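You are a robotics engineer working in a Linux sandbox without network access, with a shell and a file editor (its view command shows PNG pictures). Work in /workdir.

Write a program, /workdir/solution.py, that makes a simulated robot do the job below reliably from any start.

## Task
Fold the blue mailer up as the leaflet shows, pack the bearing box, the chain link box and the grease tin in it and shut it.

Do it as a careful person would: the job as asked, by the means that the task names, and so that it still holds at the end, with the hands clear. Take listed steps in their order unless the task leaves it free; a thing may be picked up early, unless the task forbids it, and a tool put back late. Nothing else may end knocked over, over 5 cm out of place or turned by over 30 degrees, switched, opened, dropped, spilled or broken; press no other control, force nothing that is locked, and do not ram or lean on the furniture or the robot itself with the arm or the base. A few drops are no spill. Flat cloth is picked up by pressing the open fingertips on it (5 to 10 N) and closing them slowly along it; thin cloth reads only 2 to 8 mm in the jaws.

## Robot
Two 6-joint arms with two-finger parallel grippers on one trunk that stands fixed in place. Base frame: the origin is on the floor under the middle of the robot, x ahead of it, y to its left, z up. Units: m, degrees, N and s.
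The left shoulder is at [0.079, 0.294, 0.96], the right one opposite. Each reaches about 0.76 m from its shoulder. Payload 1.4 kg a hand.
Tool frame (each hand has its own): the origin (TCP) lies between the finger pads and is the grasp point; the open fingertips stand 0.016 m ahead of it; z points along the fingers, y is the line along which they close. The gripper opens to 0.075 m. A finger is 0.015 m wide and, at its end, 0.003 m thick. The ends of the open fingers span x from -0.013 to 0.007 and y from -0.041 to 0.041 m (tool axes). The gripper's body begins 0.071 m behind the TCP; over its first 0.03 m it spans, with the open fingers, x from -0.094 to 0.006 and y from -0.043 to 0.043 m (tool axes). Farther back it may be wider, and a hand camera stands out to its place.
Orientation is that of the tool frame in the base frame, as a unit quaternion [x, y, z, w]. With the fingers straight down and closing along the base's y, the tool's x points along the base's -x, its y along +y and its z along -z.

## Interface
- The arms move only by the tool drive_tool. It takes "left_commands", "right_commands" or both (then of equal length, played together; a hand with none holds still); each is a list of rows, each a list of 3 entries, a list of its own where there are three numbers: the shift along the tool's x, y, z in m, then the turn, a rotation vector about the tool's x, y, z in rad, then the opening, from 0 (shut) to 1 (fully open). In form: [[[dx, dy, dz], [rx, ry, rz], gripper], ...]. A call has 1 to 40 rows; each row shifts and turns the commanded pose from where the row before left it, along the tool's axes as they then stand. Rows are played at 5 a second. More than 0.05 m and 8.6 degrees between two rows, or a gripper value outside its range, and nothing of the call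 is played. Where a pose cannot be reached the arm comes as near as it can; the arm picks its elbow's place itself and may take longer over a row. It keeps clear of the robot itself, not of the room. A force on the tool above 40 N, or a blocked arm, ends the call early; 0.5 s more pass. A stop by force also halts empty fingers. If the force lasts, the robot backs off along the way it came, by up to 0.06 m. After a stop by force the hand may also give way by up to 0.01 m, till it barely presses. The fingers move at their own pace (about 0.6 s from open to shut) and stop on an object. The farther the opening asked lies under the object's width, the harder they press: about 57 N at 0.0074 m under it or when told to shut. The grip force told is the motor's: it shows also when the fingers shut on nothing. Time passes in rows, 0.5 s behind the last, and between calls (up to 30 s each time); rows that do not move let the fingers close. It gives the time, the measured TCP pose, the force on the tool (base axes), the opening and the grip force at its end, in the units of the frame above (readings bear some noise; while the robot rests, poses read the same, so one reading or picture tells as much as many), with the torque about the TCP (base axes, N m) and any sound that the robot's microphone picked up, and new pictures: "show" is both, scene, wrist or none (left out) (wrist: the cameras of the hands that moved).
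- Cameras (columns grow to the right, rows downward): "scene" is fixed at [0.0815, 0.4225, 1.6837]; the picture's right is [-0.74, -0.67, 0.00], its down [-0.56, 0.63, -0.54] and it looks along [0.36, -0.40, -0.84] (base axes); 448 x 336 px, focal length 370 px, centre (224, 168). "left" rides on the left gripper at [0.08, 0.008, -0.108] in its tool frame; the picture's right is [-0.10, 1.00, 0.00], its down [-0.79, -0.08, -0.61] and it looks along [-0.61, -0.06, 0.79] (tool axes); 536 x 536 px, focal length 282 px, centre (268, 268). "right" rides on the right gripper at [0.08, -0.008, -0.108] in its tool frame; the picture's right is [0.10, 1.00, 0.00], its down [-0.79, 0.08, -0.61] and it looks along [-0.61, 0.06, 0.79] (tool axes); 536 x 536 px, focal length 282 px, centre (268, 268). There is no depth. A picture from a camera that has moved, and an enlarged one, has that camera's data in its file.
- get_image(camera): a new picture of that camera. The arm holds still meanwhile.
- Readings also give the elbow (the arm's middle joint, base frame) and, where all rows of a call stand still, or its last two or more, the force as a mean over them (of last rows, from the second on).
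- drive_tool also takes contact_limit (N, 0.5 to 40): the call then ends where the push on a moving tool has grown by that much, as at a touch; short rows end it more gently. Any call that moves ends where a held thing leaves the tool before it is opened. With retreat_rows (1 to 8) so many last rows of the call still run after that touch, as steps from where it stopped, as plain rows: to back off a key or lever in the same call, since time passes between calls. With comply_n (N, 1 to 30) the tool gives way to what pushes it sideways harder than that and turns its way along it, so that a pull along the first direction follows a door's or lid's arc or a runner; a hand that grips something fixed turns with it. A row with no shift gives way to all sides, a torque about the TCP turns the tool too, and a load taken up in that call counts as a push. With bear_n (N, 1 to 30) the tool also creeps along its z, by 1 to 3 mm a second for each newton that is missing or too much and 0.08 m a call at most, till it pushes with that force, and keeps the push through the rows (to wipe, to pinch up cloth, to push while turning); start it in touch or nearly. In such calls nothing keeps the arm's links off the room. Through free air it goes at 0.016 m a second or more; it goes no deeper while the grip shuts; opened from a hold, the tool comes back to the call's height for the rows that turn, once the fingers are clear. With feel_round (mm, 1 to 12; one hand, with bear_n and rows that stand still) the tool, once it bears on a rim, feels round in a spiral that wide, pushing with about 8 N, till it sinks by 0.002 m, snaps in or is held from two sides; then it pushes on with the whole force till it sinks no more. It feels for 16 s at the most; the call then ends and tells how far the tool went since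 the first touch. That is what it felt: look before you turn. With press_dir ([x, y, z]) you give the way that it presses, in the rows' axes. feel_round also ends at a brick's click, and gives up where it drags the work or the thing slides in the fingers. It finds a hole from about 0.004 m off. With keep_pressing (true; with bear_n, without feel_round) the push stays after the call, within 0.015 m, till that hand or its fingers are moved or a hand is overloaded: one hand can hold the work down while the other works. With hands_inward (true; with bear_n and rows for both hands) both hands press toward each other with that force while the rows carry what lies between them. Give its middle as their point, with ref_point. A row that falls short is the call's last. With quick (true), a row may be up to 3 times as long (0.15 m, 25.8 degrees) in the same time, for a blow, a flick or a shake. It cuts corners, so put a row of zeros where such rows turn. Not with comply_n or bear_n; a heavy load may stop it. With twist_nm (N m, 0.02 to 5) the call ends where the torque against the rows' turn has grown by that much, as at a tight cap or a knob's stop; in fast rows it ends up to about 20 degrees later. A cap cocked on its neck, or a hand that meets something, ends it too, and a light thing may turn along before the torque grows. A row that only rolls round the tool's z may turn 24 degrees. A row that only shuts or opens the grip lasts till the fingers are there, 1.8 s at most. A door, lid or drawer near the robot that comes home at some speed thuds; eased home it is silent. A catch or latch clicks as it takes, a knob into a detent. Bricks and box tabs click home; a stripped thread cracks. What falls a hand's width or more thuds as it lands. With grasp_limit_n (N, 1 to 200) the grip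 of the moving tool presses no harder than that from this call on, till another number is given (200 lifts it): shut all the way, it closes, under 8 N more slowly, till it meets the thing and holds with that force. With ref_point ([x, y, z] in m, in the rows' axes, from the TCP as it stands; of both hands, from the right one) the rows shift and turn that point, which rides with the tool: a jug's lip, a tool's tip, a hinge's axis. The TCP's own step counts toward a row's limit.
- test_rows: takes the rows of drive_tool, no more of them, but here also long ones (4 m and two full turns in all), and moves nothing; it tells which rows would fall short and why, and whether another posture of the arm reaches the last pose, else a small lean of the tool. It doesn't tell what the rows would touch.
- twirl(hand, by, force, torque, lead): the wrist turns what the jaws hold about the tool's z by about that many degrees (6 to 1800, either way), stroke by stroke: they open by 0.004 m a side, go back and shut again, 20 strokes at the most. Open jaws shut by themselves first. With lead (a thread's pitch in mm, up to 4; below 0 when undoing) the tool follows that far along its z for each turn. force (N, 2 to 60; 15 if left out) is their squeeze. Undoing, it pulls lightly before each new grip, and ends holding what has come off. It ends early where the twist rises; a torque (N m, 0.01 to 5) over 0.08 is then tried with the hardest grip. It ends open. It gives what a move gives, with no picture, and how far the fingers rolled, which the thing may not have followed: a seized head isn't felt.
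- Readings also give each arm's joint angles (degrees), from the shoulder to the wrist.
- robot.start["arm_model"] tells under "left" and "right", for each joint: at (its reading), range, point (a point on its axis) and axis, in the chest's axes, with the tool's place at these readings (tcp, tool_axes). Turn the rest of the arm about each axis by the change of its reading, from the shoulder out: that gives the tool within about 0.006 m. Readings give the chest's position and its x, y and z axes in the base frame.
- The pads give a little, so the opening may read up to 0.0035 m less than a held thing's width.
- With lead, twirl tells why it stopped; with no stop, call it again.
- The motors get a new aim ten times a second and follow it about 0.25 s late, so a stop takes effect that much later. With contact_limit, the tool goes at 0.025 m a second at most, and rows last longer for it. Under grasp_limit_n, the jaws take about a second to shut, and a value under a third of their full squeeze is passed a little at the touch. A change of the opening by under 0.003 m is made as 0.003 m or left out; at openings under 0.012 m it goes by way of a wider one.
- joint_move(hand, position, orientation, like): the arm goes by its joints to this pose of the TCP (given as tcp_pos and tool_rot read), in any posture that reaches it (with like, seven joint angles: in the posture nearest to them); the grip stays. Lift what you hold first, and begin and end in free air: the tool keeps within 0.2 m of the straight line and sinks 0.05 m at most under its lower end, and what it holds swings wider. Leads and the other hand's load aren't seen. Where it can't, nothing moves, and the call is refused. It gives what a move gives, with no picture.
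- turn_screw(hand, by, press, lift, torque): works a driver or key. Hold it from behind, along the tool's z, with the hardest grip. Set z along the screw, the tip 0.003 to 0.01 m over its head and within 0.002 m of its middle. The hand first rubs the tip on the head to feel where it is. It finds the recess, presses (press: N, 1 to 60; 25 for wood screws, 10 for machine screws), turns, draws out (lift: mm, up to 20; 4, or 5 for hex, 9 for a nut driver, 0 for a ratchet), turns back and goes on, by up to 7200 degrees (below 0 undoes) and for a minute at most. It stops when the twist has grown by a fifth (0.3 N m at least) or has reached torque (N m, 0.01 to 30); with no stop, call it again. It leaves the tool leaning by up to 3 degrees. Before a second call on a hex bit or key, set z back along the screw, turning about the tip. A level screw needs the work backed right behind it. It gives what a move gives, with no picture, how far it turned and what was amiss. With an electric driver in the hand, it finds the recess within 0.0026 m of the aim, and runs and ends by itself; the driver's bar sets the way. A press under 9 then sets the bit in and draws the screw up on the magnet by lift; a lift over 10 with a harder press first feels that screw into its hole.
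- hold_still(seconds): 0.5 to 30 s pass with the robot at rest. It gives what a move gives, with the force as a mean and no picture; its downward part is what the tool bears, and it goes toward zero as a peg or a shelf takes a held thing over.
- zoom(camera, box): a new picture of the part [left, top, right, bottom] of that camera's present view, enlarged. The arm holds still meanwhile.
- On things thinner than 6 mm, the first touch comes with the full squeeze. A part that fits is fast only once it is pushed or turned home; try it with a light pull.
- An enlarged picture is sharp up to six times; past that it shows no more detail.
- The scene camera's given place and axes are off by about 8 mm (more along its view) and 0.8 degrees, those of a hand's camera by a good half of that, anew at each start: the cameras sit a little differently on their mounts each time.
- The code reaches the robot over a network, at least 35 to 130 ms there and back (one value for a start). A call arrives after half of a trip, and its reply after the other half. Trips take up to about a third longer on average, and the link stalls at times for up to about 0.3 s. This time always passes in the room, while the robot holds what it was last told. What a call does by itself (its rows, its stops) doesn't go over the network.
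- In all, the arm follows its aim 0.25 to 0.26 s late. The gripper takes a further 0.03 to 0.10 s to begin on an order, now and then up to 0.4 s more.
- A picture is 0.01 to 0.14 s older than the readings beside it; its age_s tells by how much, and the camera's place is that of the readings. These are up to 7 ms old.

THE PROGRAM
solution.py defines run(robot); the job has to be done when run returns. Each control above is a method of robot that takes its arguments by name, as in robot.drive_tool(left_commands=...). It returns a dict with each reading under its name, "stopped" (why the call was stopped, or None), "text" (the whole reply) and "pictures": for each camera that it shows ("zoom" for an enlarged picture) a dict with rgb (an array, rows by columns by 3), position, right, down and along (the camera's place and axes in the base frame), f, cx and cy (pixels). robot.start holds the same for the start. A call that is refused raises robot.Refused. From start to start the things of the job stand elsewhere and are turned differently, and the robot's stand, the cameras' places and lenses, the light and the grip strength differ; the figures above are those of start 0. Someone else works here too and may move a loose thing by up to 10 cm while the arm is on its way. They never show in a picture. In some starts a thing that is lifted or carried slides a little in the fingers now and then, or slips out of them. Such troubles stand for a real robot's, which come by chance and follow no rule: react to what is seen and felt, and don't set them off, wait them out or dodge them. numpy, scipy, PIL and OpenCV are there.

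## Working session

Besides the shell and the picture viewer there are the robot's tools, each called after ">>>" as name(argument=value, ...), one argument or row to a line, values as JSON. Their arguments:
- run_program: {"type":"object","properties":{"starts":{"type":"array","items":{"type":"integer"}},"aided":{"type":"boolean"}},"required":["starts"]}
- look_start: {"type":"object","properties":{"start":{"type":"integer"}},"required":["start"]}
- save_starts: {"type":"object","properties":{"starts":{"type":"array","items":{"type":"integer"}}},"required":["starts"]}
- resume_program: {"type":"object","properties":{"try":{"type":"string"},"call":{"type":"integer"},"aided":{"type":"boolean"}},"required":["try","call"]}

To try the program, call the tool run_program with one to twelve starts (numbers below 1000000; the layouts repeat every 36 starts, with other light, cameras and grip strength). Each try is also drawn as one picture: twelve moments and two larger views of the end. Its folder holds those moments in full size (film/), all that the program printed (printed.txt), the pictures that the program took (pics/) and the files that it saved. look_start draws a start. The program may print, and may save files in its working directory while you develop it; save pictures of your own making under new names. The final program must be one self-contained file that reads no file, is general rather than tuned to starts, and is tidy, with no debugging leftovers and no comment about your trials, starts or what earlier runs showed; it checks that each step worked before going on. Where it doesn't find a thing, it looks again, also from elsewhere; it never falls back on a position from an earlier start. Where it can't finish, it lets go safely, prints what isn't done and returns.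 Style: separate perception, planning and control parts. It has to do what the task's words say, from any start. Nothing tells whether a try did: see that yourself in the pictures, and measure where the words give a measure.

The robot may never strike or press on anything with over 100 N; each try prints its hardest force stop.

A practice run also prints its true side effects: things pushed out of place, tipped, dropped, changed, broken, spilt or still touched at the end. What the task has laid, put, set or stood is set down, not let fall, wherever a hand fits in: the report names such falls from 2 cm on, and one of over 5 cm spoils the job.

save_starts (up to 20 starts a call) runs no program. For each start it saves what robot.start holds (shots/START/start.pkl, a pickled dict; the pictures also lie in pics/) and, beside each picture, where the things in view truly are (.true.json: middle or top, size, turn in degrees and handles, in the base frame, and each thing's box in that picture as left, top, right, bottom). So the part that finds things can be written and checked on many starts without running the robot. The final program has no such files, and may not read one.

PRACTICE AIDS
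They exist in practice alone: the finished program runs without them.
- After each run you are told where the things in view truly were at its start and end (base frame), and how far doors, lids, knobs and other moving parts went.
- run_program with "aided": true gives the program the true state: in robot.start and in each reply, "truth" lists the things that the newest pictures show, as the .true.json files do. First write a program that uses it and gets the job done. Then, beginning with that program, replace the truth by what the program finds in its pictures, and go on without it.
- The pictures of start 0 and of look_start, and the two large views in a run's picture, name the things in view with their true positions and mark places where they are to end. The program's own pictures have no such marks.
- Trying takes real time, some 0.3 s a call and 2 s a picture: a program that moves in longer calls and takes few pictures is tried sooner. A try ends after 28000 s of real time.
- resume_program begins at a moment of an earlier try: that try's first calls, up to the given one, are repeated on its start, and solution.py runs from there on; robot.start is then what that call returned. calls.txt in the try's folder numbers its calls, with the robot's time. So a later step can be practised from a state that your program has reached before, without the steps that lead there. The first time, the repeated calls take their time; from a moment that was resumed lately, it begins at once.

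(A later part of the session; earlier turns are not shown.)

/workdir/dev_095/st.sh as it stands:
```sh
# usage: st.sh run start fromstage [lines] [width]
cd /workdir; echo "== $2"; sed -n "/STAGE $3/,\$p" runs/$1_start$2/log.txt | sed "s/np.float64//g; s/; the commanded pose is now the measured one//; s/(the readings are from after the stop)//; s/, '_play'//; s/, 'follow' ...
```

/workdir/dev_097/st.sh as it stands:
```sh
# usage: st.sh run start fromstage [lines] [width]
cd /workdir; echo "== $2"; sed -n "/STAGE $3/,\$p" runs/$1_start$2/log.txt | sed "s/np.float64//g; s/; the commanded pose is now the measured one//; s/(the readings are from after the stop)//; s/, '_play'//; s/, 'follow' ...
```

```bash
cd /workdir; cat dev/g_job.py
```

```text
# =============================================================================
# The job
# =============================================================================

class Worker:
    """What is known of the bench, and the ways to move about, look and hold the mailer."""

    def __init__(self, robot):
        self.body = Body(robot)
        self.arms = self.body.arms
        self.mailer, self.locked = None, {}
        self.rivals = []                # other shapes that the mailer may have till it is seen well
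        self.resting = None             # the shape that it should spring to if it were let go
        self.busy = "left", {}          # the hand that worked last, and the creases that it worked on
        self.spares, self.tray = {}, {}
        self.bench = Room()
        self.chance = np.random.default_rng(0)

    # ---- moving about ----

    def room(self, without=()):
        spares = {spare: pose for spare, pose in self.spares.items() if spare not in without}
        return Room(self.bench.front, list(self.tray.values()), spares)

    def space(self, hand):
        shapes = [self.mailer, *self.rivals] if self.mailer else [Mailer(SIDE_PLACE)]
        return Space(np.vstack([shape.cloud() for shape in shapes]), self.arms[other(hand)].spheres(), self.room())

    def go(self, hand, posture, gap=None, rest=4, **more):
        """Takes an arm through free space to a posture."""
        arm = self.arms[hand]
        if arm.astray:
            self.body.resync(hand)
        route = find_route(arm.model, arm.aim, posture, max(arm.gap, gap or 0.0), self.space(hand), **more)
        self.body.follow({hand: arm.joint_track(route, gap)}, rest=rest)
        if rest > 2:
            arm.learn_lag()

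    def let_go(self, hand):
        """Takes the pressure off a hand that holds the mailer, and lifts it."""
        arm = self.arms[hand]
        if arm.hold:
            pose, clasps, arm.hold = arm.goal(), arm.hold.clasps, None
            if clasps:
                rise = max(0.045, BENCH + 0.08 - (pose @ TIP)[2])
                away = [Step(pose, gap=self.body.gap(hand) + 0.008)] * 5 + [Step(pose.shifted(rise * EZ), gap=0.032)]
            else:
                away = [Step(pose.shifted(0.045 * EZ))]
            self.body.move(hand, [Step(pose, force=arm.force / 2), Step(pose), *away], rest=4)

    def park(self, hand):
        self.let_go(hand)
        if not np.allclose(self.arms[hand].aim, PARKED[hand]):
            self.go(hand, PARKED[hand], rest=1)

    def back_off(self, hand):
        """From wherever a stroke was cut short, takes the force off and draws the hand out by the freest way."""
        arm, space = self.arms[hand], self.space(hand)
        if arm.hold and not arm.astray:
            return self.let_go(hand)
        if arm.force.any() and not arm.astray:
            self.body.move(hand, [Step(arm.goal())] * 3)
        spheres, back = arm_spheres(arm.model, arm.q, arm.gap), -arm.pose().R[:, 2]
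        if space.clearance(spheres) < 0.025:
            ways = [0.075 * unit(share * back + (1 - share) * EZ) for share in (0.0, 0.5, 1.0)]
            self.body.withdraw(hand, max(ways, key=lambda way: sum(
                min(0.01, space.clearance(spheres + np.r_[k * way, 0])) for k in np.linspace(0.2, 1, 5))))

    def free_hands(self):
        """Gets both hands clear after a step has been cut short."""
        hands = self.busy[0], other(self.busy[0])
        for hand in hands:
            self.back_off(hand)
        for hand in hands:
            self.body.resync(hand)
        for hand in hands:
            self.park(hand)

    # ---- looking ----

    def unlocked(self, spread):
        spread = {name: 2.5 for name, angle in self.mailer.angles.items() if abs(angle) > 5} | spread
        return {name: width for name, width in spread.items() if name not in self.locked}

    def sight(self, views, spread):
        """The best fit near the expected shape or a rival; failing that, with wider creases or at another place."""
        seen = max((track_mailer(views, shape, spread) for shape in (self.mailer, *self.rivals)), key=lambda s: s.merit)
        wide = {name: 40 for name in seen.unsure(spread) if spread.get(name, 0) > 6}
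        if wide:
            widely = track_mailer(views, self.mailer, spread | wide)
            seen = widely if widely.merit > seen.merit and widely.share() > seen.share() else seen
        if seen.share() < 0.45:
            guess = search_mailer([*views, self.body.look("scene")], self.mailer)
            seen = max(seen, track_mailer(views, guess, spread), key=lambda s: s.merit)
        return seen

    def observe(self, watch=(), mover=None):
        """Fits the mailer to new pictures; while it is in doubt, the mover looks from elsewhere.

        watch: the creases that may have changed, and by about how many degrees."""
        spread, views = self.unlocked(dict(watch)), [self.body.look(hand) for hand in HANDS]
        seen = self.sight(views, spread)
        doubts = seen.unsure(spread)
        doubts += [name for name, width in spread.items() if name not in doubts
                   and abs(seen.mailer.angles[name] - self.mailer.angles[name]) > 5 + width]
        for _ in range(2):
            if not doubts or mover is None:
                break
            self.rivals.append(seen.mailer)
            posture = viewing_posture(self.arms[mover].model, views[HANDS.index(mover)], mover, seen.mailer,
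                                      [name for name in doubts if name != "floor"], self.space(mover), self.chance)
            if posture is not None:
                self.go(mover, posture)
                views.append(self.body.look(mover))
                seen = self.sight(views, spread)
                doubts = seen.unsure(spread)
        if seen.is_lost():
            raise JobFailed("the mailer is not to be seen")
        self.mailer, self.rivals = seen.mailer, []

    def glance(self, hands, watch=()):
        """Brings the mailer up to date if these cameras show it well."""
        spread = self.unlocked(dict.fromkeys(watch, 3))
        seen = track_mailer([self.body.look(hand) for hand in hands], self.mailer, spread)
        if seen.is_lost():
            raise JobFailed("the mailer has moved")
        if "floor" not in seen.unsure(spread):
            self.mailer = seen.mailer

    # ---- strokes ----

    def plan(self, hand, *groups, others=NO_SPHERES):
        stroke = choose_from_groups(self.arms[hand].model, self.mailer, groups, spaces(self.mailer, self.bench, others))
        if stroke is None:
            raise JobFailed(f"the {hand} hand has no room to work")
        return stroke

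    def plan_pair(self, mailer, hand, groups, holds):
        """A stroke of this hand and a hold of the other one that keeps out of its way, or None."""
        work = choose_from_groups(self.arms[hand].model, mailer, groups, spaces(mailer, self.bench))
        if work is None:
            return None
        helper, space_at = self.arms[other(hand)], spaces_beside(mailer, self.bench, work)
        if helper.hold and mailer is self.mailer:
            kept = Stroke(helper.hold.handled, brace=[Step(helper.goal(), helper.gap, bracing(work.push(), -14))])
            kept.rate(helper.model, space_at)
            if kept.merit > 5:
                return work, kept
        hold = choose_from_groups(helper.model, mailer, holds(work.push()), space_at, margin=8)
        return hold and (work, hold)

    def set_up(self, place, hand, groups, holds):
        """Plans a stroke, has the other hand hold the mailer for it, and returns it.

        If the mailer does not stand well for that, it is first slid to the place, or to a better one near by."""
        place = on_bench(place, self.bench)
        for moves in range(4):
            options = [self.mailer] if is_near(self.mailer.pose, place, 0.035, 12) else []
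            options += [self.mailer.placed(pose) for pose in places_around(place)
                        if not is_near(self.mailer.pose, pose, 0.006, 2)]
            best = -np.inf, None, None
            for mailer in [option for option in options if option.pose.p[0] > self.bench.front + 0.04]:
                stays = mailer is self.mailer
                if (stays or self.plan_move(mailer, mailer.pose)) and (pair := self.plan_pair(mailer, hand, groups, holds)):
                    merit = min(stroke.merit for stroke in pair) + (3 + moves) * stays
                    best = max(best, (merit, mailer, pair), key=lambda option: option[0])
                    if merit > 6:
                        break
            _, mailer, pair = best
            if mailer is self.mailer:
                self.hold(other(hand), pair[1])
                return pair[0]
            if mailer is None:
                break
            self.place(mailer.pose)
        raise JobFailed(f"the {hand} hand has no room to work")

    def prepare(self, hand, stroke, watch=()):
        """Goes to the stroke's beginning, looks again, and fits the stroke to the mailer as it then stands."""
        self.let_go(hand)
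        self.go(hand, stroke.postures[0], stroke.steps()[0].gap)
        self.glance([hand], watch)
        return drawn_up(stroke.design, self.mailer)

    def play(self, hand, stroke, *parts):
        """Does these parts of a stroke, or all of them."""
        for name in parts or stroke.parts:
            steps = stroke.parts[name]
            self.body.move(hand, steps, rest={"leave": 4, "approach": 2}.get(name, 1), grasp_limit_n=stroke.grips.get(name, 25))
            if name == "approach":
                self.body.settle(hand)
            self.mailer = self.mailer.bent(next((step.bends for step in steps[::-1] if step.bends), {}))

    def begin(self, hand, stroke, watch):
        stroke = self.prepare(hand, stroke, watch)
        self.busy, self.rivals, self.resting = (hand, watch), [self.mailer], self.mailer
        return stroke

    def perform(self, hand, stroke, watch):
        self.play(hand, self.begin(hand, stroke, watch))
        self.observe(watch, mover=hand)
        self.resting = None

    def take_hold(self, hand, stroke, watch=()):
        self.play(hand, self.prepare(hand, stroke, watch), *(name for name in stroke.parts if name not in ("brace", "slide", "leave")))
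        self.arms[hand].hold = stroke

    def hold(self, hand, stroke):
        if "press" not in stroke.parts:
            return self.body.move(hand, [Step(self.arms[hand].goal(), force=-14 * EZ)])
        self.let_go(hand)
        if sphere_distances(stroke.swept(), self.arms[other(hand)].spheres()).min() < 0.03:
            self.park(other(hand))
        self.take_hold(hand, stroke)

    # ---- moving the mailer ----

    def plan_move(self, mailer, goal):
        """The strokes that slide the mailer to the goal, or None: the right hand's on a wall
        once one is finished, and till then both hands' on flat card."""
        if mailer.is_rolled(-1):
            groups = {"right": side_clasps(-1, force=2, goal=goal) + front_clasps(-1, force=2, goal=goal)}
        else:
            groups = {hand: [press_designs(hand, drag_spots(side_of(hand), mailer), force=8, goal=goal)] for hand in HANDS[::-1]}
        strokes, taken = {}, NO_SPHERES
        for hand in groups:
            strokes[hand] = choose_from_groups(self.arms[hand].model, mailer, groups[hand], spaces(mailer, self.bench, taken))
            if strokes[hand] is None:
                return None
            taken = strokes[hand].spheres[0]
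        return strokes

    def pull(self, hand, spot, goal):
        """The steps by which a pressing hand drags its spot along to the goal; None if it is off the spot or lacks room."""
        arm = self.arms[hand]
        stroke = Stroke(drag=drag_steps(arm.goal(), spot, 8, self.mailer.pose, goal))
        stroke.rate(arm.model, lambda *_: Space(np.zeros((0, 3))))
        if stroke.merit > 0 and np.linalg.norm(arm.goal() @ TIP - self.mailer.pose @ spot) < 0.028:
            return stroke.steps()
        return None

    def drag(self, strokes, goal):
        """Both hands press on the mailer and slide it to the goal."""
        for hand in HANDS:
            self.let_go(hand)
        for hand, stroke in strokes.items():
            self.go(hand, stroke.postures[0], 0.0)
        planned = self.mailer.pose
        self.observe()
        if not is_near(self.mailer.pose, planned, 0.015, 5):
            return
        for part in ("approach", "press"):
            self.body.move_both({hand: stroke.design(self.mailer).parts[part] for hand, stroke in strokes.items()})
        for _ in range(4):
            pulls = {hand: self.pull(hand, stroke.design.args[1], goal) for hand, stroke in strokes.items()}
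            if is_near(self.mailer.pose, goal, 0.004, 1.5) or not all(pulls.values()):
                break
            self.body.move_both(pulls, rest=3)
            self.mailer = self.mailer.placed(goal)
            self.observe()
        for hand, stroke in strokes.items():
            self.arms[hand].hold = stroke
            self.let_go(hand)

    def slide(self, strokes, goal):
        """The right hand takes a wall and slides the mailer to the goal."""
        arm = self.arms["right"]
        self.park("left")
        if not (arm.hold and arm.hold.clasps and arm.hold.handled == strokes["right"].handled):
            self.take_hold("right", strokes["right"])
        self.body.move("right", slide_steps(arm.goal(), self.mailer.pose, goal), rest=4)
        self.mailer = self.mailer.placed(goal)
        self.observe()

    def place(self, goal):
        """Slides the mailer to the goal, in several pulls where one will not do."""
        for _ in range(7):
            most = min(1.0, 35 / max(self.mailer.pose.gap(goal)[1], 1))
            for share in (1, 0.6, 0.3):
                stop = self.mailer.pose.toward(goal, most * share)
                if strokes := self.plan_move(self.mailer, stop):
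                    break
            else:
                raise JobFailed("the hands cannot reach the mailer to slide it")
            (self.slide if self.mailer.is_rolled(-1) else self.drag)(strokes, stop)
            if is_near(self.mailer.pose, goal, 0.01, 3):
                return
        raise JobFailed("the mailer would not slide into place")


def until(done, tries, complaint):
    """Counts the tries of a step till it is done."""
    for count in range(tries + 1):
        if done():
            return
        if count == tries:
            raise JobFailed(complaint)
        yield count


class Job(Worker):
    """The steps of the leaflet, and the packing."""

    TRIES = 6

    def __init__(self, robot):
        super().__init__(robot)
        self.left_to_do = self.steps()

    def steps(self):
        return [
            ("find the blank", self.calibrate),
            *((f"raise the {wall} wall", partial(self.raise_wall, wall)) for wall in WALL_PLACES),
            *((f"fold in the {HANDS[side < 0]} {wall} ear", partial(self.fold_ear, wall, side)) for wall, side in EAR_PLACES),
            *((f"raise the {HANDS[side < 0]} side wall", partial(self.raise_side, side)) for side in (1, -1)),
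            *((f"roll in the {HANDS[side < 0]} side wall", partial(self.close_side, side)) for side in (-1, 1)),
            ("pack the spares", self.pack_all),
            *((f"bend the lid's {HANDS[side < 0]} wing", partial(self.bend_wing, side)) for side in (-1, 1)),
            ("bend the tuck flap", self.bend_tuck),
            ("shut the lid", self.shut_lid)]

    def work(self):
        while self.left_to_do:
            self.attempt(self.left_to_do[0][1])
            self.left_to_do.pop(0)

    def attempt(self, step):
        """Does a step; whenever it fails, frees the hands, looks again and starts it over."""
        for tries in range(self.TRIES):
            try:
                if tries:
                    self.recover()
                return step()
            except JobFailed:
                if tries == self.TRIES - 1:
                    raise

    def past(self, crease, angle):
        return lambda: self.mailer.angles[crease] > angle

    def recover(self):
        if self.resting:
            self.mailer, self.rivals = self.resting.placed(self.mailer.pose), [self.mailer]
        self.free_hands()
        if self.mailer:
            hand, watch = self.busy
            self.observe(dict.fromkeys(watch, 12), mover=hand)
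        self.resting = None

    def find_blank(self):
        """The flat blank's pose; if the first pictures do not show it, the hands look down on the bench."""
        views = [self.body.look(camera) for camera in ("scene", *HANDS)]
        for hand in (*HANDS, None):
            if blank := locate_flat_blank(views, BENCH + CARD):
                return blank
            if hand:
                self.park(other(hand))
                posture = overhead_posture(self.arms[hand].model, hand, SIDE_PLACE.p + 0.06 * EX, self.space(hand))
                if posture is not None:
                    self.go(hand, posture, FULL_GAP)
                views = [self.body.look(camera) for camera in ("scene", hand)]
        raise JobFailed("the blank is not to be seen")

    def calibrate(self):
        """Swings the right arm in from the rack, finds the flat blank, and measures both arms against it."""
        self.mailer, right = None, self.arms["right"]
        if right.aim[0] < 0:
            self.body.follow({"right": right.joint_track([np.r_[0, right.aim[1:]]])})
        blank = self.find_blank()
        calibration = Calibration({hand: arm.model for hand, arm in self.arms.items()}, blank)
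        survey = []
        for hand, count in (("right", 8), ("left", 8), ("right", 1)):
            arm, views = self.arms[hand], []
            self.park(other(hand))
            for posture in survey_postures(arm.model, hand, calibration.blank, count, self.chance):
                self.go(hand, posture, FULL_GAP)
                views.append(self.body.look(hand))
                survey.append((views[-1], arm.model, arm.q.copy(), arm.way.copy()))
                shows = calibration.add(hand, *survey[-1][2:], views[-1])
            if len(views) > 4:
                calibration.add_fingertips(hand, views)
        if not (calibration.is_sound() and shows):
            raise JobFailed("the pictures of the blank do not agree")
        front = find_bench_front([view.taken_from(model.camera(q, way), view.blockers) for view, model, q, way in survey])
        self.mailer, self.bench = Mailer(calibration.blank), Room(front or min(0.345, calibration.blank.p[0] - 0.1))

    # ---- the front and the back wall ----

    def raise_wall(self, wall):
        """The wall's left ear is lifted off the bench, and the wall is turned up by it; it is bent
        over so far that it springs back to nearly upright."""
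        ear, outward, overbend = sided("ear_" + wall, 1), 1 if wall == "back" else -1, 159
        for _ in until(self.past(wall, {"back": 83, "front": 76}[wall]), 8, f"the {wall} wall would not stand up"):
            now, ear_now = self.mailer.angles[wall], self.mailer.angles[ear]
            overbend = min(overbend + 2 * (now > 70), 164)
            spots, watch = [(0, -190), (16, -190)], {wall: 8, ear: 15, sided("ear_" + wall, -1): 12}
            if now < 12 and ear_now < 25:
                groups, spots, watch = [ear_lifts(wall)], [(x, -185) for x in (16 * outward, 0, 16)], {ear: 15}
            elif wall == "front" and now > 35 and ear_now < 22:
                groups = tip_over_plans(14 + 1.5 * (overbend - 159))
            else:
                groups = [designs for top, designs in carry_plans(wall, overbend) if rest_angle(top) > now - 5]
            self.perform("left", self.set_up(WALL_PLACES[wall], "left", groups, press_holds("right", spots)), watch)

    def fold_ear(self, wall, side):
        ear, hand = sided("ear_" + wall, side), HANDS[side < 0]
        watch = {wall: 4, ear: 15} | ({sided("wing", side): 8} if wall == "back" else {})
        for _ in until(self.past(ear, 80), 4, f"the {ear} would not fold in"):
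            down = -np.sign(self.mailer.crease(ear)[1][2])
            groups = [partial(steered_designs, partial(push_stroke, ear, down * lower, 0.044, 166, 0.03, early))
                      for lower, early in ((0.012, 0.004), (0.012, 0.007), (0.012, 0.01), (0.0, 0.01))]
            holds = press_holds(other(hand), [(x, -190 * side) for x in (0, 16)])
            self.perform(hand, self.set_up(EAR_PLACES[wall, side], hand, groups, holds), watch)

    # ---- the side walls ----

    def set_up_side(self, side, groups):
        """The other hand holds the mailer by its own side wall once that is finished, and till then by the floor."""
        if self.mailer.is_rolled(-side):
            holds = partial(side_clasps, -side, force=14)
        else:
            holds = press_holds(HANDS[side > 0], floor_spots(-side))
        return self.set_up(SIDE_PLACE, HANDS[side < 0], groups, holds)

    def raise_side(self, side):
        outer, inner = curled(side, 0, 0)
        for count in until(self.past(outer, 25), 8, f"the {outer} wall would not rise"):
            lifted = self.mailer.angles[outer] + self.mailer.angles[inner] > 3.2
            groups = side_raises(side) if lifted else side_lifts(side, count / 2)
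            self.perform(HANDS[side < 0], self.set_up_side(side, groups), {outer: 10, inner: 8, sided("ear_back", side): 8})

    def straighten(self, wall, side):
        """Folding the ears leaves their wall leaning out; drawn upright once, it stays so."""
        hand, watch = HANDS[side < 0], dict.fromkeys((wall, sided("ear_" + wall, side)), 6)
        for _ in range(3):
            if self.mailer.angles[wall] > 83.5:
                return
            self.perform(hand, self.set_up_side(side, ear_draws(wall, side)), watch)

    def roll_side(self, side):
        hand = HANDS[side < 0]
        self.raise_side(side)
        if self.locked:
            stroke = self.set_up_side(side, [side_rolls(side)])
        else:
            self.straighten("back", -side)
            self.let_go(other(hand))
            stroke = self.set_up(SIDE_PLACE, hand, [side_rolls(side)], partial(corner_clasps, -side))
        stroke = self.begin(hand, stroke, [*curled(side, 0, 0), "front", "back", *ears_of(1), *ears_of(-1)])
        self.resting = self.resting.bent(curled(side, 53, 104) | dict.fromkeys(ears_of(side), 87))
        self.play(hand, stroke, "approach", "sweep", "lower")
        if self.arms[hand].sunk() < -0.012:
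            raise JobFailed("the inner wall would not go down")
        self.play(hand, stroke, "pinch", "ease", "iron", "relax", "leave")
        self.rivals = [self.resting.placed(self.mailer.pose)]

    def close_side(self, side):
        """Rolls the inner wall down till both its tabs have clicked into the floor."""
        hand, (outer, inner) = HANDS[side < 0], curled(side, 0, 0)
        for _ in until(lambda: self.body.clicks >= 2, 5, f"the tabs of the {inner} wall would not click home"):
            if self.mailer.angles[outer] < 78:
                self.roll_side(side)
            else:
                self.play(hand, self.prepare(hand, self.plan(hand, seat_designs(side), others=self.arms[other(hand)].spheres())))
                self.rivals = [self.resting.placed(self.mailer.pose)] if self.resting else []
            if self.body.clicks < 2:
                self.observe(dict.fromkeys((outer, inner, "front", "back"), 6), mover=hand)
        self.lock_side(side)

    def lock_side(self, side):
        self.locked |= curled(side, 90, 180) | dict.fromkeys(ears_of(side), 90)
        self.mailer, self.rivals, self.resting = self.mailer.bent({"front": 88, "back": 88} | self.locked), [], None
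        self.observe(dict.fromkeys(ears_of(-side), 6))
        self.body.clicks = 0
```

```bash
cd /workdir; grep -n "^def \|^class \|^[A-Z_]* = " dev/e_strokes.py | head -90; sed -n '/^def roll_stroke/,/^def corner_clasp/p' dev/e_strokes.py | head -130
```

```text
5:TIP = np.array([0, 0, 0.016])
6:SHOULDERS = {"left": np.array([0.06, 0.3, 0.96]), "right": np.array([0.06, -0.3, 0.96])}
7:PARKED = {"left": np.radians([-35, 0, 95, 80, 90, 0]), "right": np.radians([0, 5, 90, 83, 90, 0])}
8:UPRIGHT = 87.5          # of the front and the back wall: past 91 degrees they are in the inner walls' way
11:def bench_place(x, y, yaw):
16:WALL_PLACES = {"back": bench_place(0.375, 0.25, 14), "front": bench_place(0.435, 0.248, -5)}
17:EAR_PLACES = dict.fromkeys([("back", 1), ("front", 1), ("front", -1)], bench_place(0.368, 0.248, 4)) | {
19:SIDE_PLACE = bench_place(0.374, 0.236, -3)
22:def on_bench(place, room, margin=0.066):
27:def places_around(place):
32:def at(R, point, tool_point=TIP):
37:def leaning(hand, point, lean, swing=0.0, roll=0.0):
42:def any_attitude(hand, point, chance):
48:def leading_corner(R, way=-EZ):
53:def survey_postures(model, hand, blank, count, chance):
80:def viewing_posture(model, view, hand, mailer, names, space, chance):
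102:def bracing(push, lift):
106:def drag_steps(pose, spot, force, start, goal):
112:def floor_spots(side):
116:def drag_spots(side, mailer):
125:def press_stroke(hand, spot, attitude, mailer, force, gap=0.0, push=None, goal=None):
140:def press_designs(hand, spots, gap=0.0, **more):
150:def press_holds(hand, spots):
155:class Swing:
171:def pusher(way, lean, tilt, flip):
182:def rest_angle(overbend):
186:def spring_moment(name, angle, rest):
192:def lift_stroke(root, last, along, length, bow, top, pushes, lean, flip, mailer):
224:def ear_lifts(wall):
229:def curled(side, outer, roll):
234:def side_lifts(side, extra):
241:def ears_of(side):
245:def side_panels(side):
249:def raise_side_stroke(side, tilt, lean, flip, mailer):
276:def side_raises(side):
280:def roll_stroke(side, along, lean, flip, mailer):
334:def side_rolls(side):
339:def draw_stroke(wall, side, lean, flip, mailer):
364:def ear_draws(wall, side):
368:def splayed(wall, angle):
373:def sprung_back(wall, top):
377:def carry_stroke(wall, slant, flip, path, mailer):
414:def carry_plans(wall, overbend):
427:def tip_over_stroke(along, force, tilt, flip, mailer):
446:def tip_over_plans(force):
451:def push_stroke(name, along, radius, top, lever, early, first, last, mailer):
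483:ATTITUDES = [turn(EZ, bearing) @ turn(EY, -lean) @ turn(EZ, roll) @ DOWN
488:def steered_designs(design, model, mailer, space_at):
504:def seat_stroke(side, along, lean, tilt, flip, mailer):
516:def slide_steps(pose, start, goal):
521:def clasp_stroke(name, along, lean, flip, mailer, force, push=None, goal=None):
540:def side_clasps(side, push=None, **more):
545:def front_clasps(side, push=None, **more):
550:def corner_clasps(side, push):
556:def seat_designs(side):
def roll_stroke(side, along, lean, flip, mailer):
    """Astride the half raised side, one finger backs the outer wall while the other rolls the
    inner one over the ears and down; then the two pinch its tabs home."""
    outer, inner = sided("outer", side), sided("inner", side)
    wall, drawn = Swing(mailer, outer, side * along), {"back": 88.5, "front": UPRIGHT}

    def astride(angle, roll, radius, tilt, gap, behind=0.0, **more):
        """The outer fingertip is behind the outer wall, at this radius."""
        R, corner = pusher(-wall.out, lean, tilt, flip)
        corner[1] = -np.sign(corner[1]) * gap / 2
        return Step(at(R, wall.point(angle, radius, -CARD / 2 - behind), corner), gap=gap,
                    bends=curled(side, angle, roll) | drawn, **more)

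    def sweeping(angle, roll, behind=0.0, force=0.0):
        """The inner fingertip is on the back of the inner wall; the hand opens as the wall turns over."""
        tilt, gap, reach = (np.interp(angle + roll, (60, 120, 150, 180), values)
                            for values in ((30, 30, 36, 44), (20, 30, 46, 46), (38, 28, 28, 28)))
        R, corner = pusher(-wall.out, lean, tilt, flip)
        corner[1] = np.sign(corner[1]) * (gap / 2 + 2) * MM
        bends = curled(side, angle, roll) | drawn
        point = Swing(mailer.bent(bends), inner, side * along).point(roll / 2, reach * MM, -CARD / 2 - behind)
        return Step(at(R, point, corner), gap=gap * MM, force=force * wall.radial(angle + roll + 90), bends=bends)

    def upright(*rows):
        return [astride(90, max(roll, r), radius * MM, tilt, gap * MM, force=-2 * EZ, speed=0.02)
                for r, radius, tilt, gap in rows]

    now, rolled = mailer.angles[outer], 2 * mailer.angles[inner]
    if rolled > 72:
        roll, tilt = rolled + 10, np.clip(90 - now, 20, 48)
        approach = [astride(now, rolled, radius, tilt, 0.04, 0.006) for radius in (0.09, 0.052)]
        sweep = [astride(now + k * (90 - now), roll, 0.052, tilt + k * (20 - tilt), 0.04, force=-1.5 * wall.out)
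                 for k in np.linspace(0, 1, 7)] + upright((0, 44, 12, 40))
    else:
        roll, start, bowed = 90, sweeping(now, rolled, 0.02), max(rolled, 20)
        approach = [Step(start.pose.shifted(0.015 * wall.out + 0.03 * EZ), gap=start.gap, bends=start.bends), start]
        sweep = [sweeping(angle, bowed, force=1.2) for angle in np.linspace(now, 90, 6)]
        sweep += [sweeping(90, r, force=np.interp(r, (20, 42, 90), (1.5, 3.5, 2.5))) for r in np.linspace(bowed, roll, 8)[1:]]
        sweep += upright((0, 50, 35, 44), (0, 48, 25, 41))
    pinched, ironed = (astride(90, 180, radius, 0, 0.01) for radius in (0.025, 0.01))
    stroke = Stroke(
        handled=side_panels(side), approach=approach, sweep=sweep,
        lower=upright((115, 45, 10, 37), (135, 36, 3, 36), (150, 25, 0, 36)),
        pinch=[pinched] + [Step(pinched.pose, gap=0.0)] * 12,
        ease=[Step(pinched.pose)] * 6,
        iron=[Step(pinched.pose, force=-force * EZ) for force in (4, 8, 12, 15)]
        + [Step(ironed.pose, force=-18 * EZ, speed=0.008)] * 2,
        relax=[Step(ironed.pose, force=-force * EZ) for force in (12, 6, 2)],
        leave=[Step(ironed.pose, gap=gap * MM) for gap in (13, 13, 13, 18, 24, 30, 30)]
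        + [Step(ironed.pose.shifted(0.075 * EZ), bends=ironed.bends)])
    stroke.grips = {"pinch": 50, "ease": 14, "iron": 14, "relax": 14}
    return stroke


def side_rolls(side):
    ways = (18, 23), (22, 20), (14, 26), (18, 26), (10, 32), (14, 30), (18, 20), (10, 26), (22, 16), (10, 38)
    return [partial(roll_stroke, side, -ahead * MM, lean, flip) for flip in (-1, 1) for ahead, lean in ways]


def draw_stroke(wall, side, lean, flip, mailer):
    """The jaws take a wall's folded ear lightly and draw it down, which stands the wall upright."""
    ear, inward = sided("ear_" + wall, side), -side * mailer.pose.R[:, 1]
    spot = np.array([(HALF_DEPTH + 0.021) * (1 if wall == "back" else -1), side * 0.1259, 0])
    path = [(mailer.pose.inverse() @ mailer.bent({wall: angle, ear: 90}).panels[ear] @ spot)[::2] / MM
            for angle in np.linspace(mailer.angles[wall], 93, 4)]

    def step(ahead, height, gap=0, out=-3, tilt=0, down=0, **more):
        """Lengths in mm; out: how far the outer fingertip is off the plane of the folded ears."""
        R, corner = pusher(inward, lean, tilt, flip)
        point = mailer.pose @ (np.array([ahead, side * (89.9 + out), height]) * MM)
        return Step(at(R, point, TIP - np.sign(corner[1]) * gap / 2 * MM * EY), gap=gap * MM, force=-down * EZ, **more)

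    (ahead, height), last = path[0], path[-1]
    stroke = Stroke(
        handled=(*ears_of(side), sided("outer", side)),
        approach=[step(ahead, 78, 32, 24, 10), step(ahead, height, 32, 8 + 0.25 * height, 10)],
        grasp=[step(ahead, height, 12, 5)] + [step(ahead, height, out=0)] * 12,
        work=[step(*point, down=down, speed=0.01) for point, down in zip(path, (2, 3, 4, 5))] + [step(*last, down=6)] * 2,
        release=[step(*last, down=3), step(*last)] + [step(*last, 14, 5)] * 5,
        leave=[step(last[0], 78, 24, 12, bends={wall: 87})])
    stroke.grips = {"grasp": 8, "work": 8, "release": 8}
    return stroke


def ear_draws(wall, side):
    return [[partial(draw_stroke, wall, side, lean, flip) for lean in (27, 31, 23, 35) for flip in (-1, 1)]]


def splayed(wall, angle):
    """The bends of a wall that is pushed to this angle: beyond 137 degrees, the sides force its ears back."""
    return {wall: angle} | {sided("ear_" + wall, side): -2.7 * (angle - 137) for side in (1, -1) if angle > 137}


def sprung_back(wall, top):
    return {name: np.sign(angle) * rest_angle(abs(angle)) for name, angle in splayed(wall, top).items()}


def carry_stroke(wall, slant, flip, path, mailer):
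    """Pinches the wall's left ear and turns the wall by it, there and back to where it will rest.

    path: the ear's angle for some angles of the wall, from the lowest to the highest."""
    ear, outward = sided("ear_" + wall, 1), 1 if wall == "back" else -1
    now, ear_now, top = mailer.angles[wall], mailer.angles[ear], path[-1][0]
    spot = np.array([outward * (HALF_DEPTH + 0.034 + slant * 0.00022), 0.128, -CARD / 2])
    grip = Pose(spot, tool_axes(turn(EZ, -outward * slant) @ -EY, flip * outward * EX))

    def held(angle, ear_angle=None, **more):
        bends = {wall: angle, ear: np.interp(angle, *zip(*path)) if ear_angle is None else ear_angle}
        return Step(mailer.bent(bends).panels[ear] @ grip, bends=bends, **more)

    def bearing(angle):
        return held(angle, force=-np.interp(angle, (100, 140, 158), (2, 4, 12)) * EZ)

    def off(step, distance):
        return step.pose.shifted(distance * mailer.bent(step.bends).panels[ear].R[:, 1])

    lowest = np.clip(path[0][0], now, now + 10)
    rest = np.clip(rest_angle(top), lowest, 88)
    first, start, last = held(lowest), held(now, ear_now), held(rest)
    start.pose.R = first.pose.R
    gap = 0.018 + 0.0007 * (abs(first.bends[ear] - ear_now) + lowest - now)
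    angles = np.linspace(lowest, top, 2 + int(top - lowest) // 8)[1:]
    ears = [ear for _, ear in path]
    ear_rest = rest_angle(last.bends[ear]) - 3 if min(ears) < 0 else max(ear_now, rest_angle(max(ears)))
    return Stroke(
        handled=(ear,),
        approach=[Step(off(start, 0.052), gap=gap), Step(off(start, 0.038))],
        grasp=[Step(start.pose), Step(first.pose, gap=0.006, bends=first.bends), Step(first.pose, gap=0.0)],
        work=[bearing(a) for a in (*angles, *[top] * (20 if top > 140 else 0))],
        back=[bearing(a) for a in angles[-2::-1] if a > rest + 3] + [last],
```

```bash
cd /workdir; cat dev/g_kpack.py dev/g_llid.py dev/e_tpack.py
```

```text
    # ---- packing ----

    def look_down(self, x, y):
        """Looks at a place on the bench from above, and notes the spares that show."""
        hand = "left" if y > 0.07 else "right"
        self.park(other(hand))
        posture = overhead_posture(self.arms[hand].model, hand, np.array([x, y, SPARE_LEVEL]), self.space(hand))
        if posture is None:
            return {}
        self.go(hand, posture, FULL_GAP)
        view = self.body.look(hand)
        seen = {spare: pose for spare in SPARES if (pose := find_spare(view, spare))}
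        self.spares |= seen
        self.tray = {spare: pose.p for spare, pose in seen.items()} | self.tray
        return seen

    def search(self, spare):
        """Whether the spare is found, where it last was or anywhere else."""
        last = [self.spares[spare].p[:2]] if spare in self.spares else []
        return any(spare in self.look_down(*place) for place in [*last, *LOOKOUTS, self.mailer.pose.p[:2]])

    def is_packed(self, spare):
        """Whether the spare lies in the mailer, clear of where the lid's flaps go."""
        corners = self.mailer.pose.inverse() @ self.spares[spare] @ spare.corners
        return bool(np.all(np.abs(corners[:, :2] - [0.003, 0]) < [0.054, 0.082]))

    def holds(self, stroke):
        return abs(self.body.gap("right") - stroke.width + 0.001) < 0.005

    def plan_packing(self, spare):
        """A stroke that packs the spare; if the mailer must stand elsewhere for it, that is done instead."""
        packed = {thing: self.mailer.pose.inverse() @ pose for thing, pose in self.spares.items() if self.is_packed(thing)}
        designs, room = pack_designs(spare, self.spares[spare]), self.room(without=[spare, *packed])
        for place in [self.mailer.pose, *(on_bench(place, room, 0.04) for place in PACK_PLACES)]:
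            mailer = self.mailer.placed(place)
            space_at = spaces(mailer, room, self.arms["left"].spheres())
            stroke = choose_stroke(self.arms["right"].model, mailer, designs, space_at, 7)
            if stroke is not None and stroke.merit > 2.5:
                if place is self.mailer.pose:
                    return stroke
                self.place(place)
                self.spares |= {thing: self.mailer.pose @ pose for thing, pose in packed.items()}
                self.let_go("right")
                return None
        raise JobFailed(f"there is no room to take the {spare.name}")

    def pick(self, spare, stroke):
        """Takes the spare up and returns the stroke as it was done; None if the spare has moved."""
        self.go("right", stroke.postures[0], stroke.steps()[0].gap, rest=3)
        self.body.move("right", stroke.parts["approach"], rest=4)
        self.arms["right"].learn_lag()
        pose = find_spare(self.body.look("right"), spare)
        if pose is None or np.linalg.norm(pose.p - self.spares[spare].p) > 0.012:
            self.body.move("right", stroke.parts["lift"][1:])
            return None
        self.spares[spare] = Pose(pose.p, self.spares[spare].R)
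        stroke = drawn_up(partial(pack_stroke, spare, self.spares[spare], *stroke.design.args[2:]), self.mailer)
        self.play("right", stroke, "grasp", "lift")
        return stroke

    def lay_in(self, stroke):
        """Carries what the right hand holds into the mailer; False if it is lost on the way."""
        arm = self.arms["right"]
        self.go("right", posture_for(arm.model, stroke.parts["carry"][0].pose), load=stroke.load)
        self.glance(HANDS, ("lid", "tuck"))
        if not self.holds(stroke):
            return False
        stroke = stroke.design(self.mailer)
        self.play("right", stroke, "lower")
        arm.learn_lag()
        self.play("right", stroke, "lay", "leave")
        return True

    def put_back(self, stroke):
        """Sets what the right hand holds down where it was taken from."""
        above, taken = stroke.parts["lift"][-1].pose, stroke.parts["grasp"][0].pose
        self.body.withdraw("right", max(0, above.p[2] - self.arms["right"].pose().p[2]) * EZ, release=False)
        self.go("right", posture_for(self.arms["right"].model, above), load=stroke.load)
        self.body.move("right", [Step(taken.shifted(0.01 * EZ)), Step(taken, speed=0.012)]
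                       + [Step(taken, gap=stroke.width + 0.01)] * 6 + [Step(above)])

    def pack(self, spare):
        for _ in range(7):
            if not self.search(spare):
                raise JobFailed(f"the {spare.name} is nowhere to be seen")
            if self.is_packed(spare):
                return
            self.park("left")
            stroke = self.plan_packing(spare)
            stroke = stroke and self.pick(spare, stroke)
            try:
                if stroke and self.holds(stroke) and self.lay_in(stroke):
                    self.spares[spare] = self.mailer.pose @ Pose(spare.slot)
                    return
            except JobFailed:
                if self.holds(stroke) and self.arms["right"].gap < stroke.width:
                    self.put_back(stroke)
                raise
        raise JobFailed(f"the {spare.name} could not be packed")

    def pack_all(self):
        self.busy, place = ("right", {}), on_bench(PACK_PLACES[0], self.bench, 0.04)
        if not self.spares and not is_near(self.mailer.pose, place, 0.01, 3):
            self.place(place)
        self.let_go("right")
        for spare in SPARES:
            if spare not in self.spares:
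                self.search(spare)
        for _ in range(3):
            for spare in SPARES:
                if spare not in self.spares or not self.is_packed(spare):
                    self.pack(spare)
            seen = self.look_down(*self.mailer.pose.p[:2])
            self.glance(["left"])
            for spare in set(SPARES) - set(seen):
                self.search(spare)
            if all(map(self.is_packed, SPARES)):
                self.spares = {}
                return
        raise JobFailed("the spares do not all lie in the mailer")


    # ---- the lid ----

    def bend_wing(self, side):
        wing, hand = sided("wing", side), HANDS[side < 0]
        for _ in until(self.past(wing, 83), 5, f"the {wing} would not bend"):
            groups = [partial(steered_designs, partial(push_stroke, wing, side * along, 0.041, 168, 0.028, early))
                      for early in (0.004, 0.008) for along in (-0.012, 0.005)]
            stroke = self.set_up(LID_PLACE, hand, groups, partial(front_clasps, -side, force=12))
            self.perform(hand, stroke, {"lid": 6, wing: 15})

    def set_up_lid(self, designs):
        return self.set_up(TUCK_PLACE, "right", [designs], steady_holds)

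    def bend_tuck(self):
        for _ in until(self.past("tuck", 42), 4, "the tuck flap would not bend"):
            self.perform("right", self.set_up_lid(tuck_bend_designs()), {"lid": 10, "tuck": 12})

    def tuck_in(self):
        watch = {"lid": 12, "tuck": 12}
        stroke = self.begin("right", self.set_up_lid(lid_designs(tuck_in_stroke)), watch)
        self.play("right", stroke)
        self.rivals.append(self.mailer.bent({"lid": 54, "tuck": 60}))
        self.play("right", shut_stroke(*stroke.design.args, self.mailer), "work", "leave")
        self.observe(watch, mover="right")

    def shut_lid(self):
        for _ in until(lambda: self.mailer.opening() < 4, 5, "the lid would not stay shut"):
            if self.mailer.opening() < 22 and self.mailer.angles["tuck"] > 80:
                self.perform("right", self.set_up_lid(lid_designs(shut_stroke)), {"lid": 8, "tuck": 5})
            else:
                self.tuck_in()


def run(robot):
    job = Job(robot)
    try:
        job.work()
        for hand in HANDS:
            job.park(hand)
    except JobFailed as trouble:
        print(f"Stopped: {trouble}.")
        for name, _ in job.left_to_do:
            print("Not done:", name)
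        with suppress(JobFailed):
            job.free_hands()


PACK_PLACES = [bench_place(*place) for place in ((0.37, 0.12, 0), (0.37, 0.15, 0), (0.345, 0.15, 0), (0.39, 0.13, 15),
                                                 (0.33, 0.17, -10), (0.35, 0.17, 20), (0.35, 0.185, 0))]
LOOKOUTS = [(0.41, -0.22), (0.36, -0.1), (0.4, -0.34), (0.5, -0.2), (0.3, -0.25), (0.3, 0.05)]


def overhead_posture(model, hand, target, space):
    """A posture from which the hand's camera looks steeply down at the target, or None."""
    for slant, lean, swing, height in product((20, 30), (0, 15, 28), (0, -30, 30, -60, 60), (0.29, 0.25, 0.33)):
        R = leaning(hand, target, lean, swing)
        sight = turn(EZ, heading(target - SHOULDERS[hand]) + swing) @ turn(EY, -slant) @ -EZ
        q = find_posture(model, at(R, target - height * sight, model.mount.p))
        if q is not None and joint_margin(model, q) > 5:
            if space.clearance(arm_spheres(model, q, FULL_GAP)) > 0.02:
                return q
    return None


def pack_stroke(spare, pose, quarter, lean, cant, yaw, mailer):
    """Takes a spare by two of its sides, and sets it down in its slot in the mailer.

    quarter: how the hand is turned on the spare; yaw: how it is turned in the mailer."""
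    grip = at(turn(EZ, quarter) @ turn(EX, -cant) @ turn(EY, -lean) @ DOWN, [0, 0, 0.0135], np.array([-0.002, 0, 0.008]))
    width = spare.width(quarter)
    taken, laid = pose @ grip, mailer.pose @ Pose(spare.slot, turn(EZ, yaw - quarter)) @ grip
    wide, loose = min(width + 0.022, FULL_GAP), width + 0.007
    stroke = Stroke(
        approach=[Step(taken.shifted(0.07 * EZ), gap=wide), Step(taken.shifted(0.028 * EZ))],
        grasp=[Step(taken, speed=0.025)] + [Step(taken, gap=width - 0.01)] * 14,
        lift=[Step(taken.shifted(0.01 * EZ), speed=0.02), Step(taken.shifted(0.1 * EZ))],
        carry=[Step(laid.shifted(0.1 * EZ))],
        lower=[Step(laid.shifted(0.07 * EZ)), Step(laid.shifted(0.035 * EZ)), Step(laid.shifted(0.01 * EZ))],
        lay=[Step(laid, speed=0.012), Step(laid, force=-1.5 * EZ)],
        leave=[Step(laid, gap=loose)] * 6 + [Step(laid.shifted(0.03 * EZ)), Step(laid.shifted(0.09 * EZ))])
    if np.linalg.norm(pose.p - mailer.pose.p) > HALF_WIDTH:
        for step in stroke.parts["approach"] + stroke.parts["grasp"] + stroke.parts["lift"]:
            step.berth = 0.018
    stroke.grips, stroke.width, stroke.load = dict.fromkeys(stroke.parts, 10), width, grip.inverse() @ spare.cloud[::5]
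    return stroke


def pack_designs(spare, pose):
    """The middle spare is set down first, so only there have the fingers room on both its sides."""
    quarters = (0, 180, 90, 270) if spare.faces else range(0, 360, 30)
    ways = [(quarter, 6, 83) for quarter in quarters] if spare.slot[1] else [(0, 0, 0), (180, 0, 0)]
    leans = {-1: (17, 22, 12), 0: (31, 27, 23), 1: (24, 20, 28)}[np.sign(spare.slot[1])]
    return [partial(pack_stroke, spare, pose, quarter, lean, cant, yaw) for lean in leans for quarter, cant, yaw in ways]
```

```bash
cd /workdir; sed -n '504,558p' dev/e_strokes.py; for s in 72 84; do echo == $s; sh dev/st.sh 097 $s s09 45 170; done; ls runs | tail -5
```

```text
def seat_stroke(side, along, lean, tilt, flip, mailer):
    """The shut fingertips press on the top of the rolled side wall, which sends its tabs home."""
    wall = Swing(mailer, sided("outer", side), side * along)
    R, corner = pusher(-wall.out, lean, tilt, flip)
    top = at(R, wall.point(90, 0.0645, 0.004), corner * [1, -tilt / 20, 1])
    return Stroke(
        handled=side_panels(side),
        approach=[Step(top.shifted(0.025 * EZ), gap=0.0), Step(top.shifted(0.008 * EZ))],
        work=[Step(top, speed=0.02)] + [Step(top, force=-force * EZ) for force in (4, 8, 12, 16, 20, 20, 20)],
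        leave=[Step(top, force=-10 * EZ), Step(top), Step(top.shifted(0.025 * EZ))])


def slide_steps(pose, start, goal):
    """The steps of a hand that holds the mailer and slides it from start to goal."""
    return [Step(start.toward(goal, k) @ start.inverse() @ pose, force=-2 * EZ) for k in np.linspace(0, 1, 6)[1:]]


def clasp_stroke(name, along, lean, flip, mailer, force, push=None, goal=None):
    """The jaws take the front wall or a finished side wall and keep it upright,
    to bear a push or to slide the mailer to a goal."""
    wall, (upright, ahead) = Swing(mailer, name, along), (UPRIGHT, 0) if name == "front" else (90, 0.0033)
    R, corner = pusher(-wall.out, lean, 90 - upright, flip)
    above, astride, pose = (at(R, wall.point(angle, radius, ahead), corner * [1, 0, 1]) for angle, radius in (
        (mailer.angles[name], 0.081), (mailer.angles[name], 0.04), (upright, 0.036)))
    parts = {"approach": [Step(above, gap=0.032), Step(astride)],
             "press": [Step(pose, gap=0.0, bends={name: upright})] * 9 + [Step(pose, force=-force * k * EZ) for k in (0.5, 1)]}
    if push is not None:
        parts["brace"] = [Step(pose, force=bracing(push, -force))]
        parts["approach"][0].foot = wall.centre[0]
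    if goal is not None:
        parts["slide"] = slide_steps(pose, mailer.pose, goal)
    stroke = Stroke(("front",) if name == "front" else side_panels(int(np.sign(PANELS[name].hinge[1]))), **parts)
    stroke.grips, stroke.clasps = {"press": 25 if name == "front" else 12}, True
    return stroke


def side_clasps(side, push=None, **more):
    return [[partial(clasp_stroke, sided("outer", side), side * along, lean, flip, push=push, **more)
             for along in (-0.01, -0.022) for lean in (26, 34, 18, 42) for flip in (-1, 1)]]


def front_clasps(side, push=None, **more):
    return [[partial(clasp_stroke, "front", side * along, -side * lean, flip, push=push, **more)
             for along in (0.035, 0.05) for lean in (15, 25, 5, 35) for flip in (-1, 1)]]


def corner_clasps(side, push):
    """Holds of the front wall, so near its end that the other hand has room to roll the far side wall."""
    return [[partial(clasp_stroke, "front", side * along * MM, -side * lean, side, force=14, push=push)
             for along, lean in ((65, 34), (68, 32), (72, 30), (65, 38), (72, 34), (60, 36))]]


def seat_designs(side):
    return [partial(seat_stroke, side, along, lean, tilt, flip)
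            for tilt in (0, 10, 20) for along in (-0.005, -0.018) for lean in (18, 26, 34) for flip in (-1, 1)]
== 72
== 72
STAGE s09 roll in the right side wall #307 t817
plan L draw back 1 31 -1 m16 
plan R press right [-0.008 -0.04  0  ] (28, 0, 0) m6 
plan R press right [-0.008 -0.025 0  ] (28, -25, -45) m14 
  see#311 [0.391 0.236] -4 s0.99/265 innerL=12(1) innerR=6(1) 
  see#317 [0.39  0.236] -4 s0.93/135 innerL=12(1) innerR=6(1) 
      #319 ebL=90
      #320 back=86
      #321 ebL=87
  see#324 [0.391 0.236] -4 s0.91/234 back=85 ebL=87 innerL=13(1) innerR=6(1) 
  see#324 [0.391 0.236] -4 s0.90/235 back=85 ebL=87 innerL=12(1) innerR=6(1) 
plan R roll -1 -0.01 38 -1 m11 
plan L clasp front 0.068 -32 1 m9 
  see#326 [0.388 0.235] -4 s0.95/143 innerL=13(1) innerR=6(1) 
      #329 front=88
  see#332 [0.394 0.238] -3 s0.82/309 innerL=13(1) innerR=5(1) 
      #334 innerR=9 outerR=90 topR=21 M=[0.4, 0.241, 0.742] -2 t0
     > roll_s sweep [90, 15, 88, 88] err [1 3 4] F [-2 -5  2] | T 90 21 9 88 86
      #335 topR=63
     > roll_s sweep [90, 45, 88, 88] err [12 -2  5] F [ 2 -1  1] | T 90 63 11 88 86
      #336 topR=77
     > roll_s sweep [90, 45, 88, 88] err [ 7 -2  3] F [-1 -4  3] | T 90 77 10 88 86
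      #337 innerR=40 topR=99
     > roll_s lower [90, 75, 88, 88] err [4 0 7] F [-2 -5  4] | T 90 99 40 88 86
      #338 innerR=81 topR=84
     > roll_s pinch [] err [6 3 8] F [1 1 1] | T 90 84 81 88 86
     > roll_s iron [] err [ 2  2 14] F [-2 -2 19] | T 89 85 81 88 86
      #342 ebR=88 innerR=49 outerR=54 topR=57
     > roll_s leave [90, 90, 88, 88] err [ 1 -3 -3] F [ 0  0 -1] | T 54 57 49 88 86
  see#344 [0.393 0.237] -3 s0.64/279 front=88 back=85 innerL=13(1) ebR=93(88) outerR=92(54) innerR=90(49) [outerR, innerR]
  see#344 [0.393 0.238] -3 s0.90/288 front=88 back=85 innerL=13(1) efR=87(89) outerR=53 innerR=53(49) 
  see#346 [0.392 0.238] -2 s0.66/456 front=88 back=85 innerL=13(1) ebR=93(88) outerR=96(52) innerR=90(48) [outerR, innerR]
  see#346 [0.392 0.239] -3 s0.88/473 front=88 back=85 innerL=13(1) efR=86(89) outerR=53 innerR=53(48) 
  see#346 [0.392 0.239] -3 s0.88/473 front=88 back=85 innerL=13(1) efR=86(89) outerR=53 innerR=53(48) 
plan R roll -1 -0.01 32 -1 m13 
plan L clasp front 0.065 -34 1 m11 
  see#349 [0.39  0.236] -3 s0.89/164 innerL=13(1) efR=86(89) innerR=51(48) 
  see#354 [0.393 0.24 ] -2 s0.86/306 innerL=13(1) efR=86(89) innerR=52(48) 
      #355 ebR=91 innerR=52 outerR=57 topR=64
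      #358 innerR=48 outerR=90 topR=55
     > roll_s sweep [90, 57, 88, 88] err [0 1 1] F [-3 -6  1] | T 90 55 48 87 86
      #359 innerR=60 outerR=85 topR=70
     > roll_s sweep [90, 57, 88, 88] err [ 0 -5 -7] F [-2 -6  1] | T 85 70 60 87 86
      #360 innerR=70 outerR=88 topR=82
     > roll_s lower [90, 75, 88, 88] err [-2 -3 -7] F [-3 -5  2] | T 88 82 70 87 86
== 84
== 84
STAGE s09 roll in the right side wall #325 t915
plan L draw back 1 31 -1 m16 
plan R press right [-0.008 -0.04  0  ] (28, 0, 0) m8 
plan R press right [-0.008 -0.025 0  ] (28, -25, -45) m16 
      #327 outerR=38
  see#329 [0.377 0.237] -4 s0.86/261 innerR=6(1) 
  see#335 [0.376 0.237] -4 s0.91/153 innerR=6(1) 
      #337 ebL=90
      #338 back=87
      #339 ebL=87
  see#342 [0.375 0.237] -3 s0.84/247 back=86 ebL=87 innerR=5(1) 
  see#342 [0.375 0.237] -3 s0.84/247 back=85 ebL=87 innerR=5(1) 
plan R roll -1 -0.014 30 -1 m13 
plan L clasp front 0.068 -32 1 m9 
  see#344 [0.374 0.237] -3 s0.90/132 innerR=5(1) 
      #348 front=88
  see#351 [0.374 0.241] -2 s0.82/275 innerR=5(1) 
      #353 innerR=10 outerR=90 topR=22
     > roll_s sweep [90, 15, 88, 88] err [2 2 1] F [-3 -6  2] | T 90 22 10 88 86
      #354 topR=66
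     > roll_s sweep [90, 45, 88, 88] err [15 -3  2] F [ 1 -1  0] | T 90 66 11 88 86
      #355 topR=81
     > roll_s sweep [90, 45, 88, 88] err [11 -2  0] F [-1 -4  3] | T 90 81 10 88 86
      #356 innerR=44 topR=99
     > roll_s lower [90, 75, 88, 88] err [ 7 -1  3] F [-2 -6  3] | T 90 99 44 88 86
      #357 innerR=85 topR=81
     > roll_s pinch [] err [11  2  3] F [ 0 -2  0] | T 90 81 85 88 86
     > roll_s iron [] err [ 5  2 10] F [-1 -1 21] | T 90 81 86 88 86
      #361 innerR=51 outerR=52 topR=56
     > roll_s leave [90, 90, 88, 88] err [ 7 -3 -3] F [-1 -1 -2] | T 52 56 51 88 86
  see#363 [0.378 0.238] -3 s0.63/269 front=88 back=85 outerR=97(52) innerR=88(51) [outerR, innerR]
  see#363 [0.378 0.239] -3 s0.85/270 front=88 back=85 outerR=52 innerR=54 
  see#365 [0.378 0.239] -2 s0.67/475 front=88 back=85 outerR=92(52) innerR=89(51) [outerR, innerR]
  see#365 [0.378 0.239] -3 s0.85/485 front=88 back=85 outerR=52 innerR=54(51) 
  see#365 [0.378 0.239] -3 s0.85/484 front=88 back=85 outerR=52 innerR=54(51) 
plan R roll -1 -0.01 32 -1 m16 
plan L clasp front 0.068 -32 1 m10 
  see#368 [0.376 0.237] -2 s0.92/211 innerR=53(51) 
      #370 M=[0.376, 0.243, 0.742] 0 t0
  see#372 [0.378 0.243] -1 s0.71/303 innerR=53(51) 
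      #373 ebR=94 outerR=59 topR=63
      #376 ebR=90 outerR=90 topR=55
     > roll_s sweep [90, 58, 88, 88] err [ 2  0 -2] F [-3 -6  1] | T 90 55 51 88 85
      #377 innerR=64 outerR=86 topR=70
     > roll_s sweep [90, 58, 88, 88] err [  1  -5 -11] F [-2 -4  2] | T 86 70 64 88 85
097_start81
097_start82
097_start83
097_start84
097_start86
```

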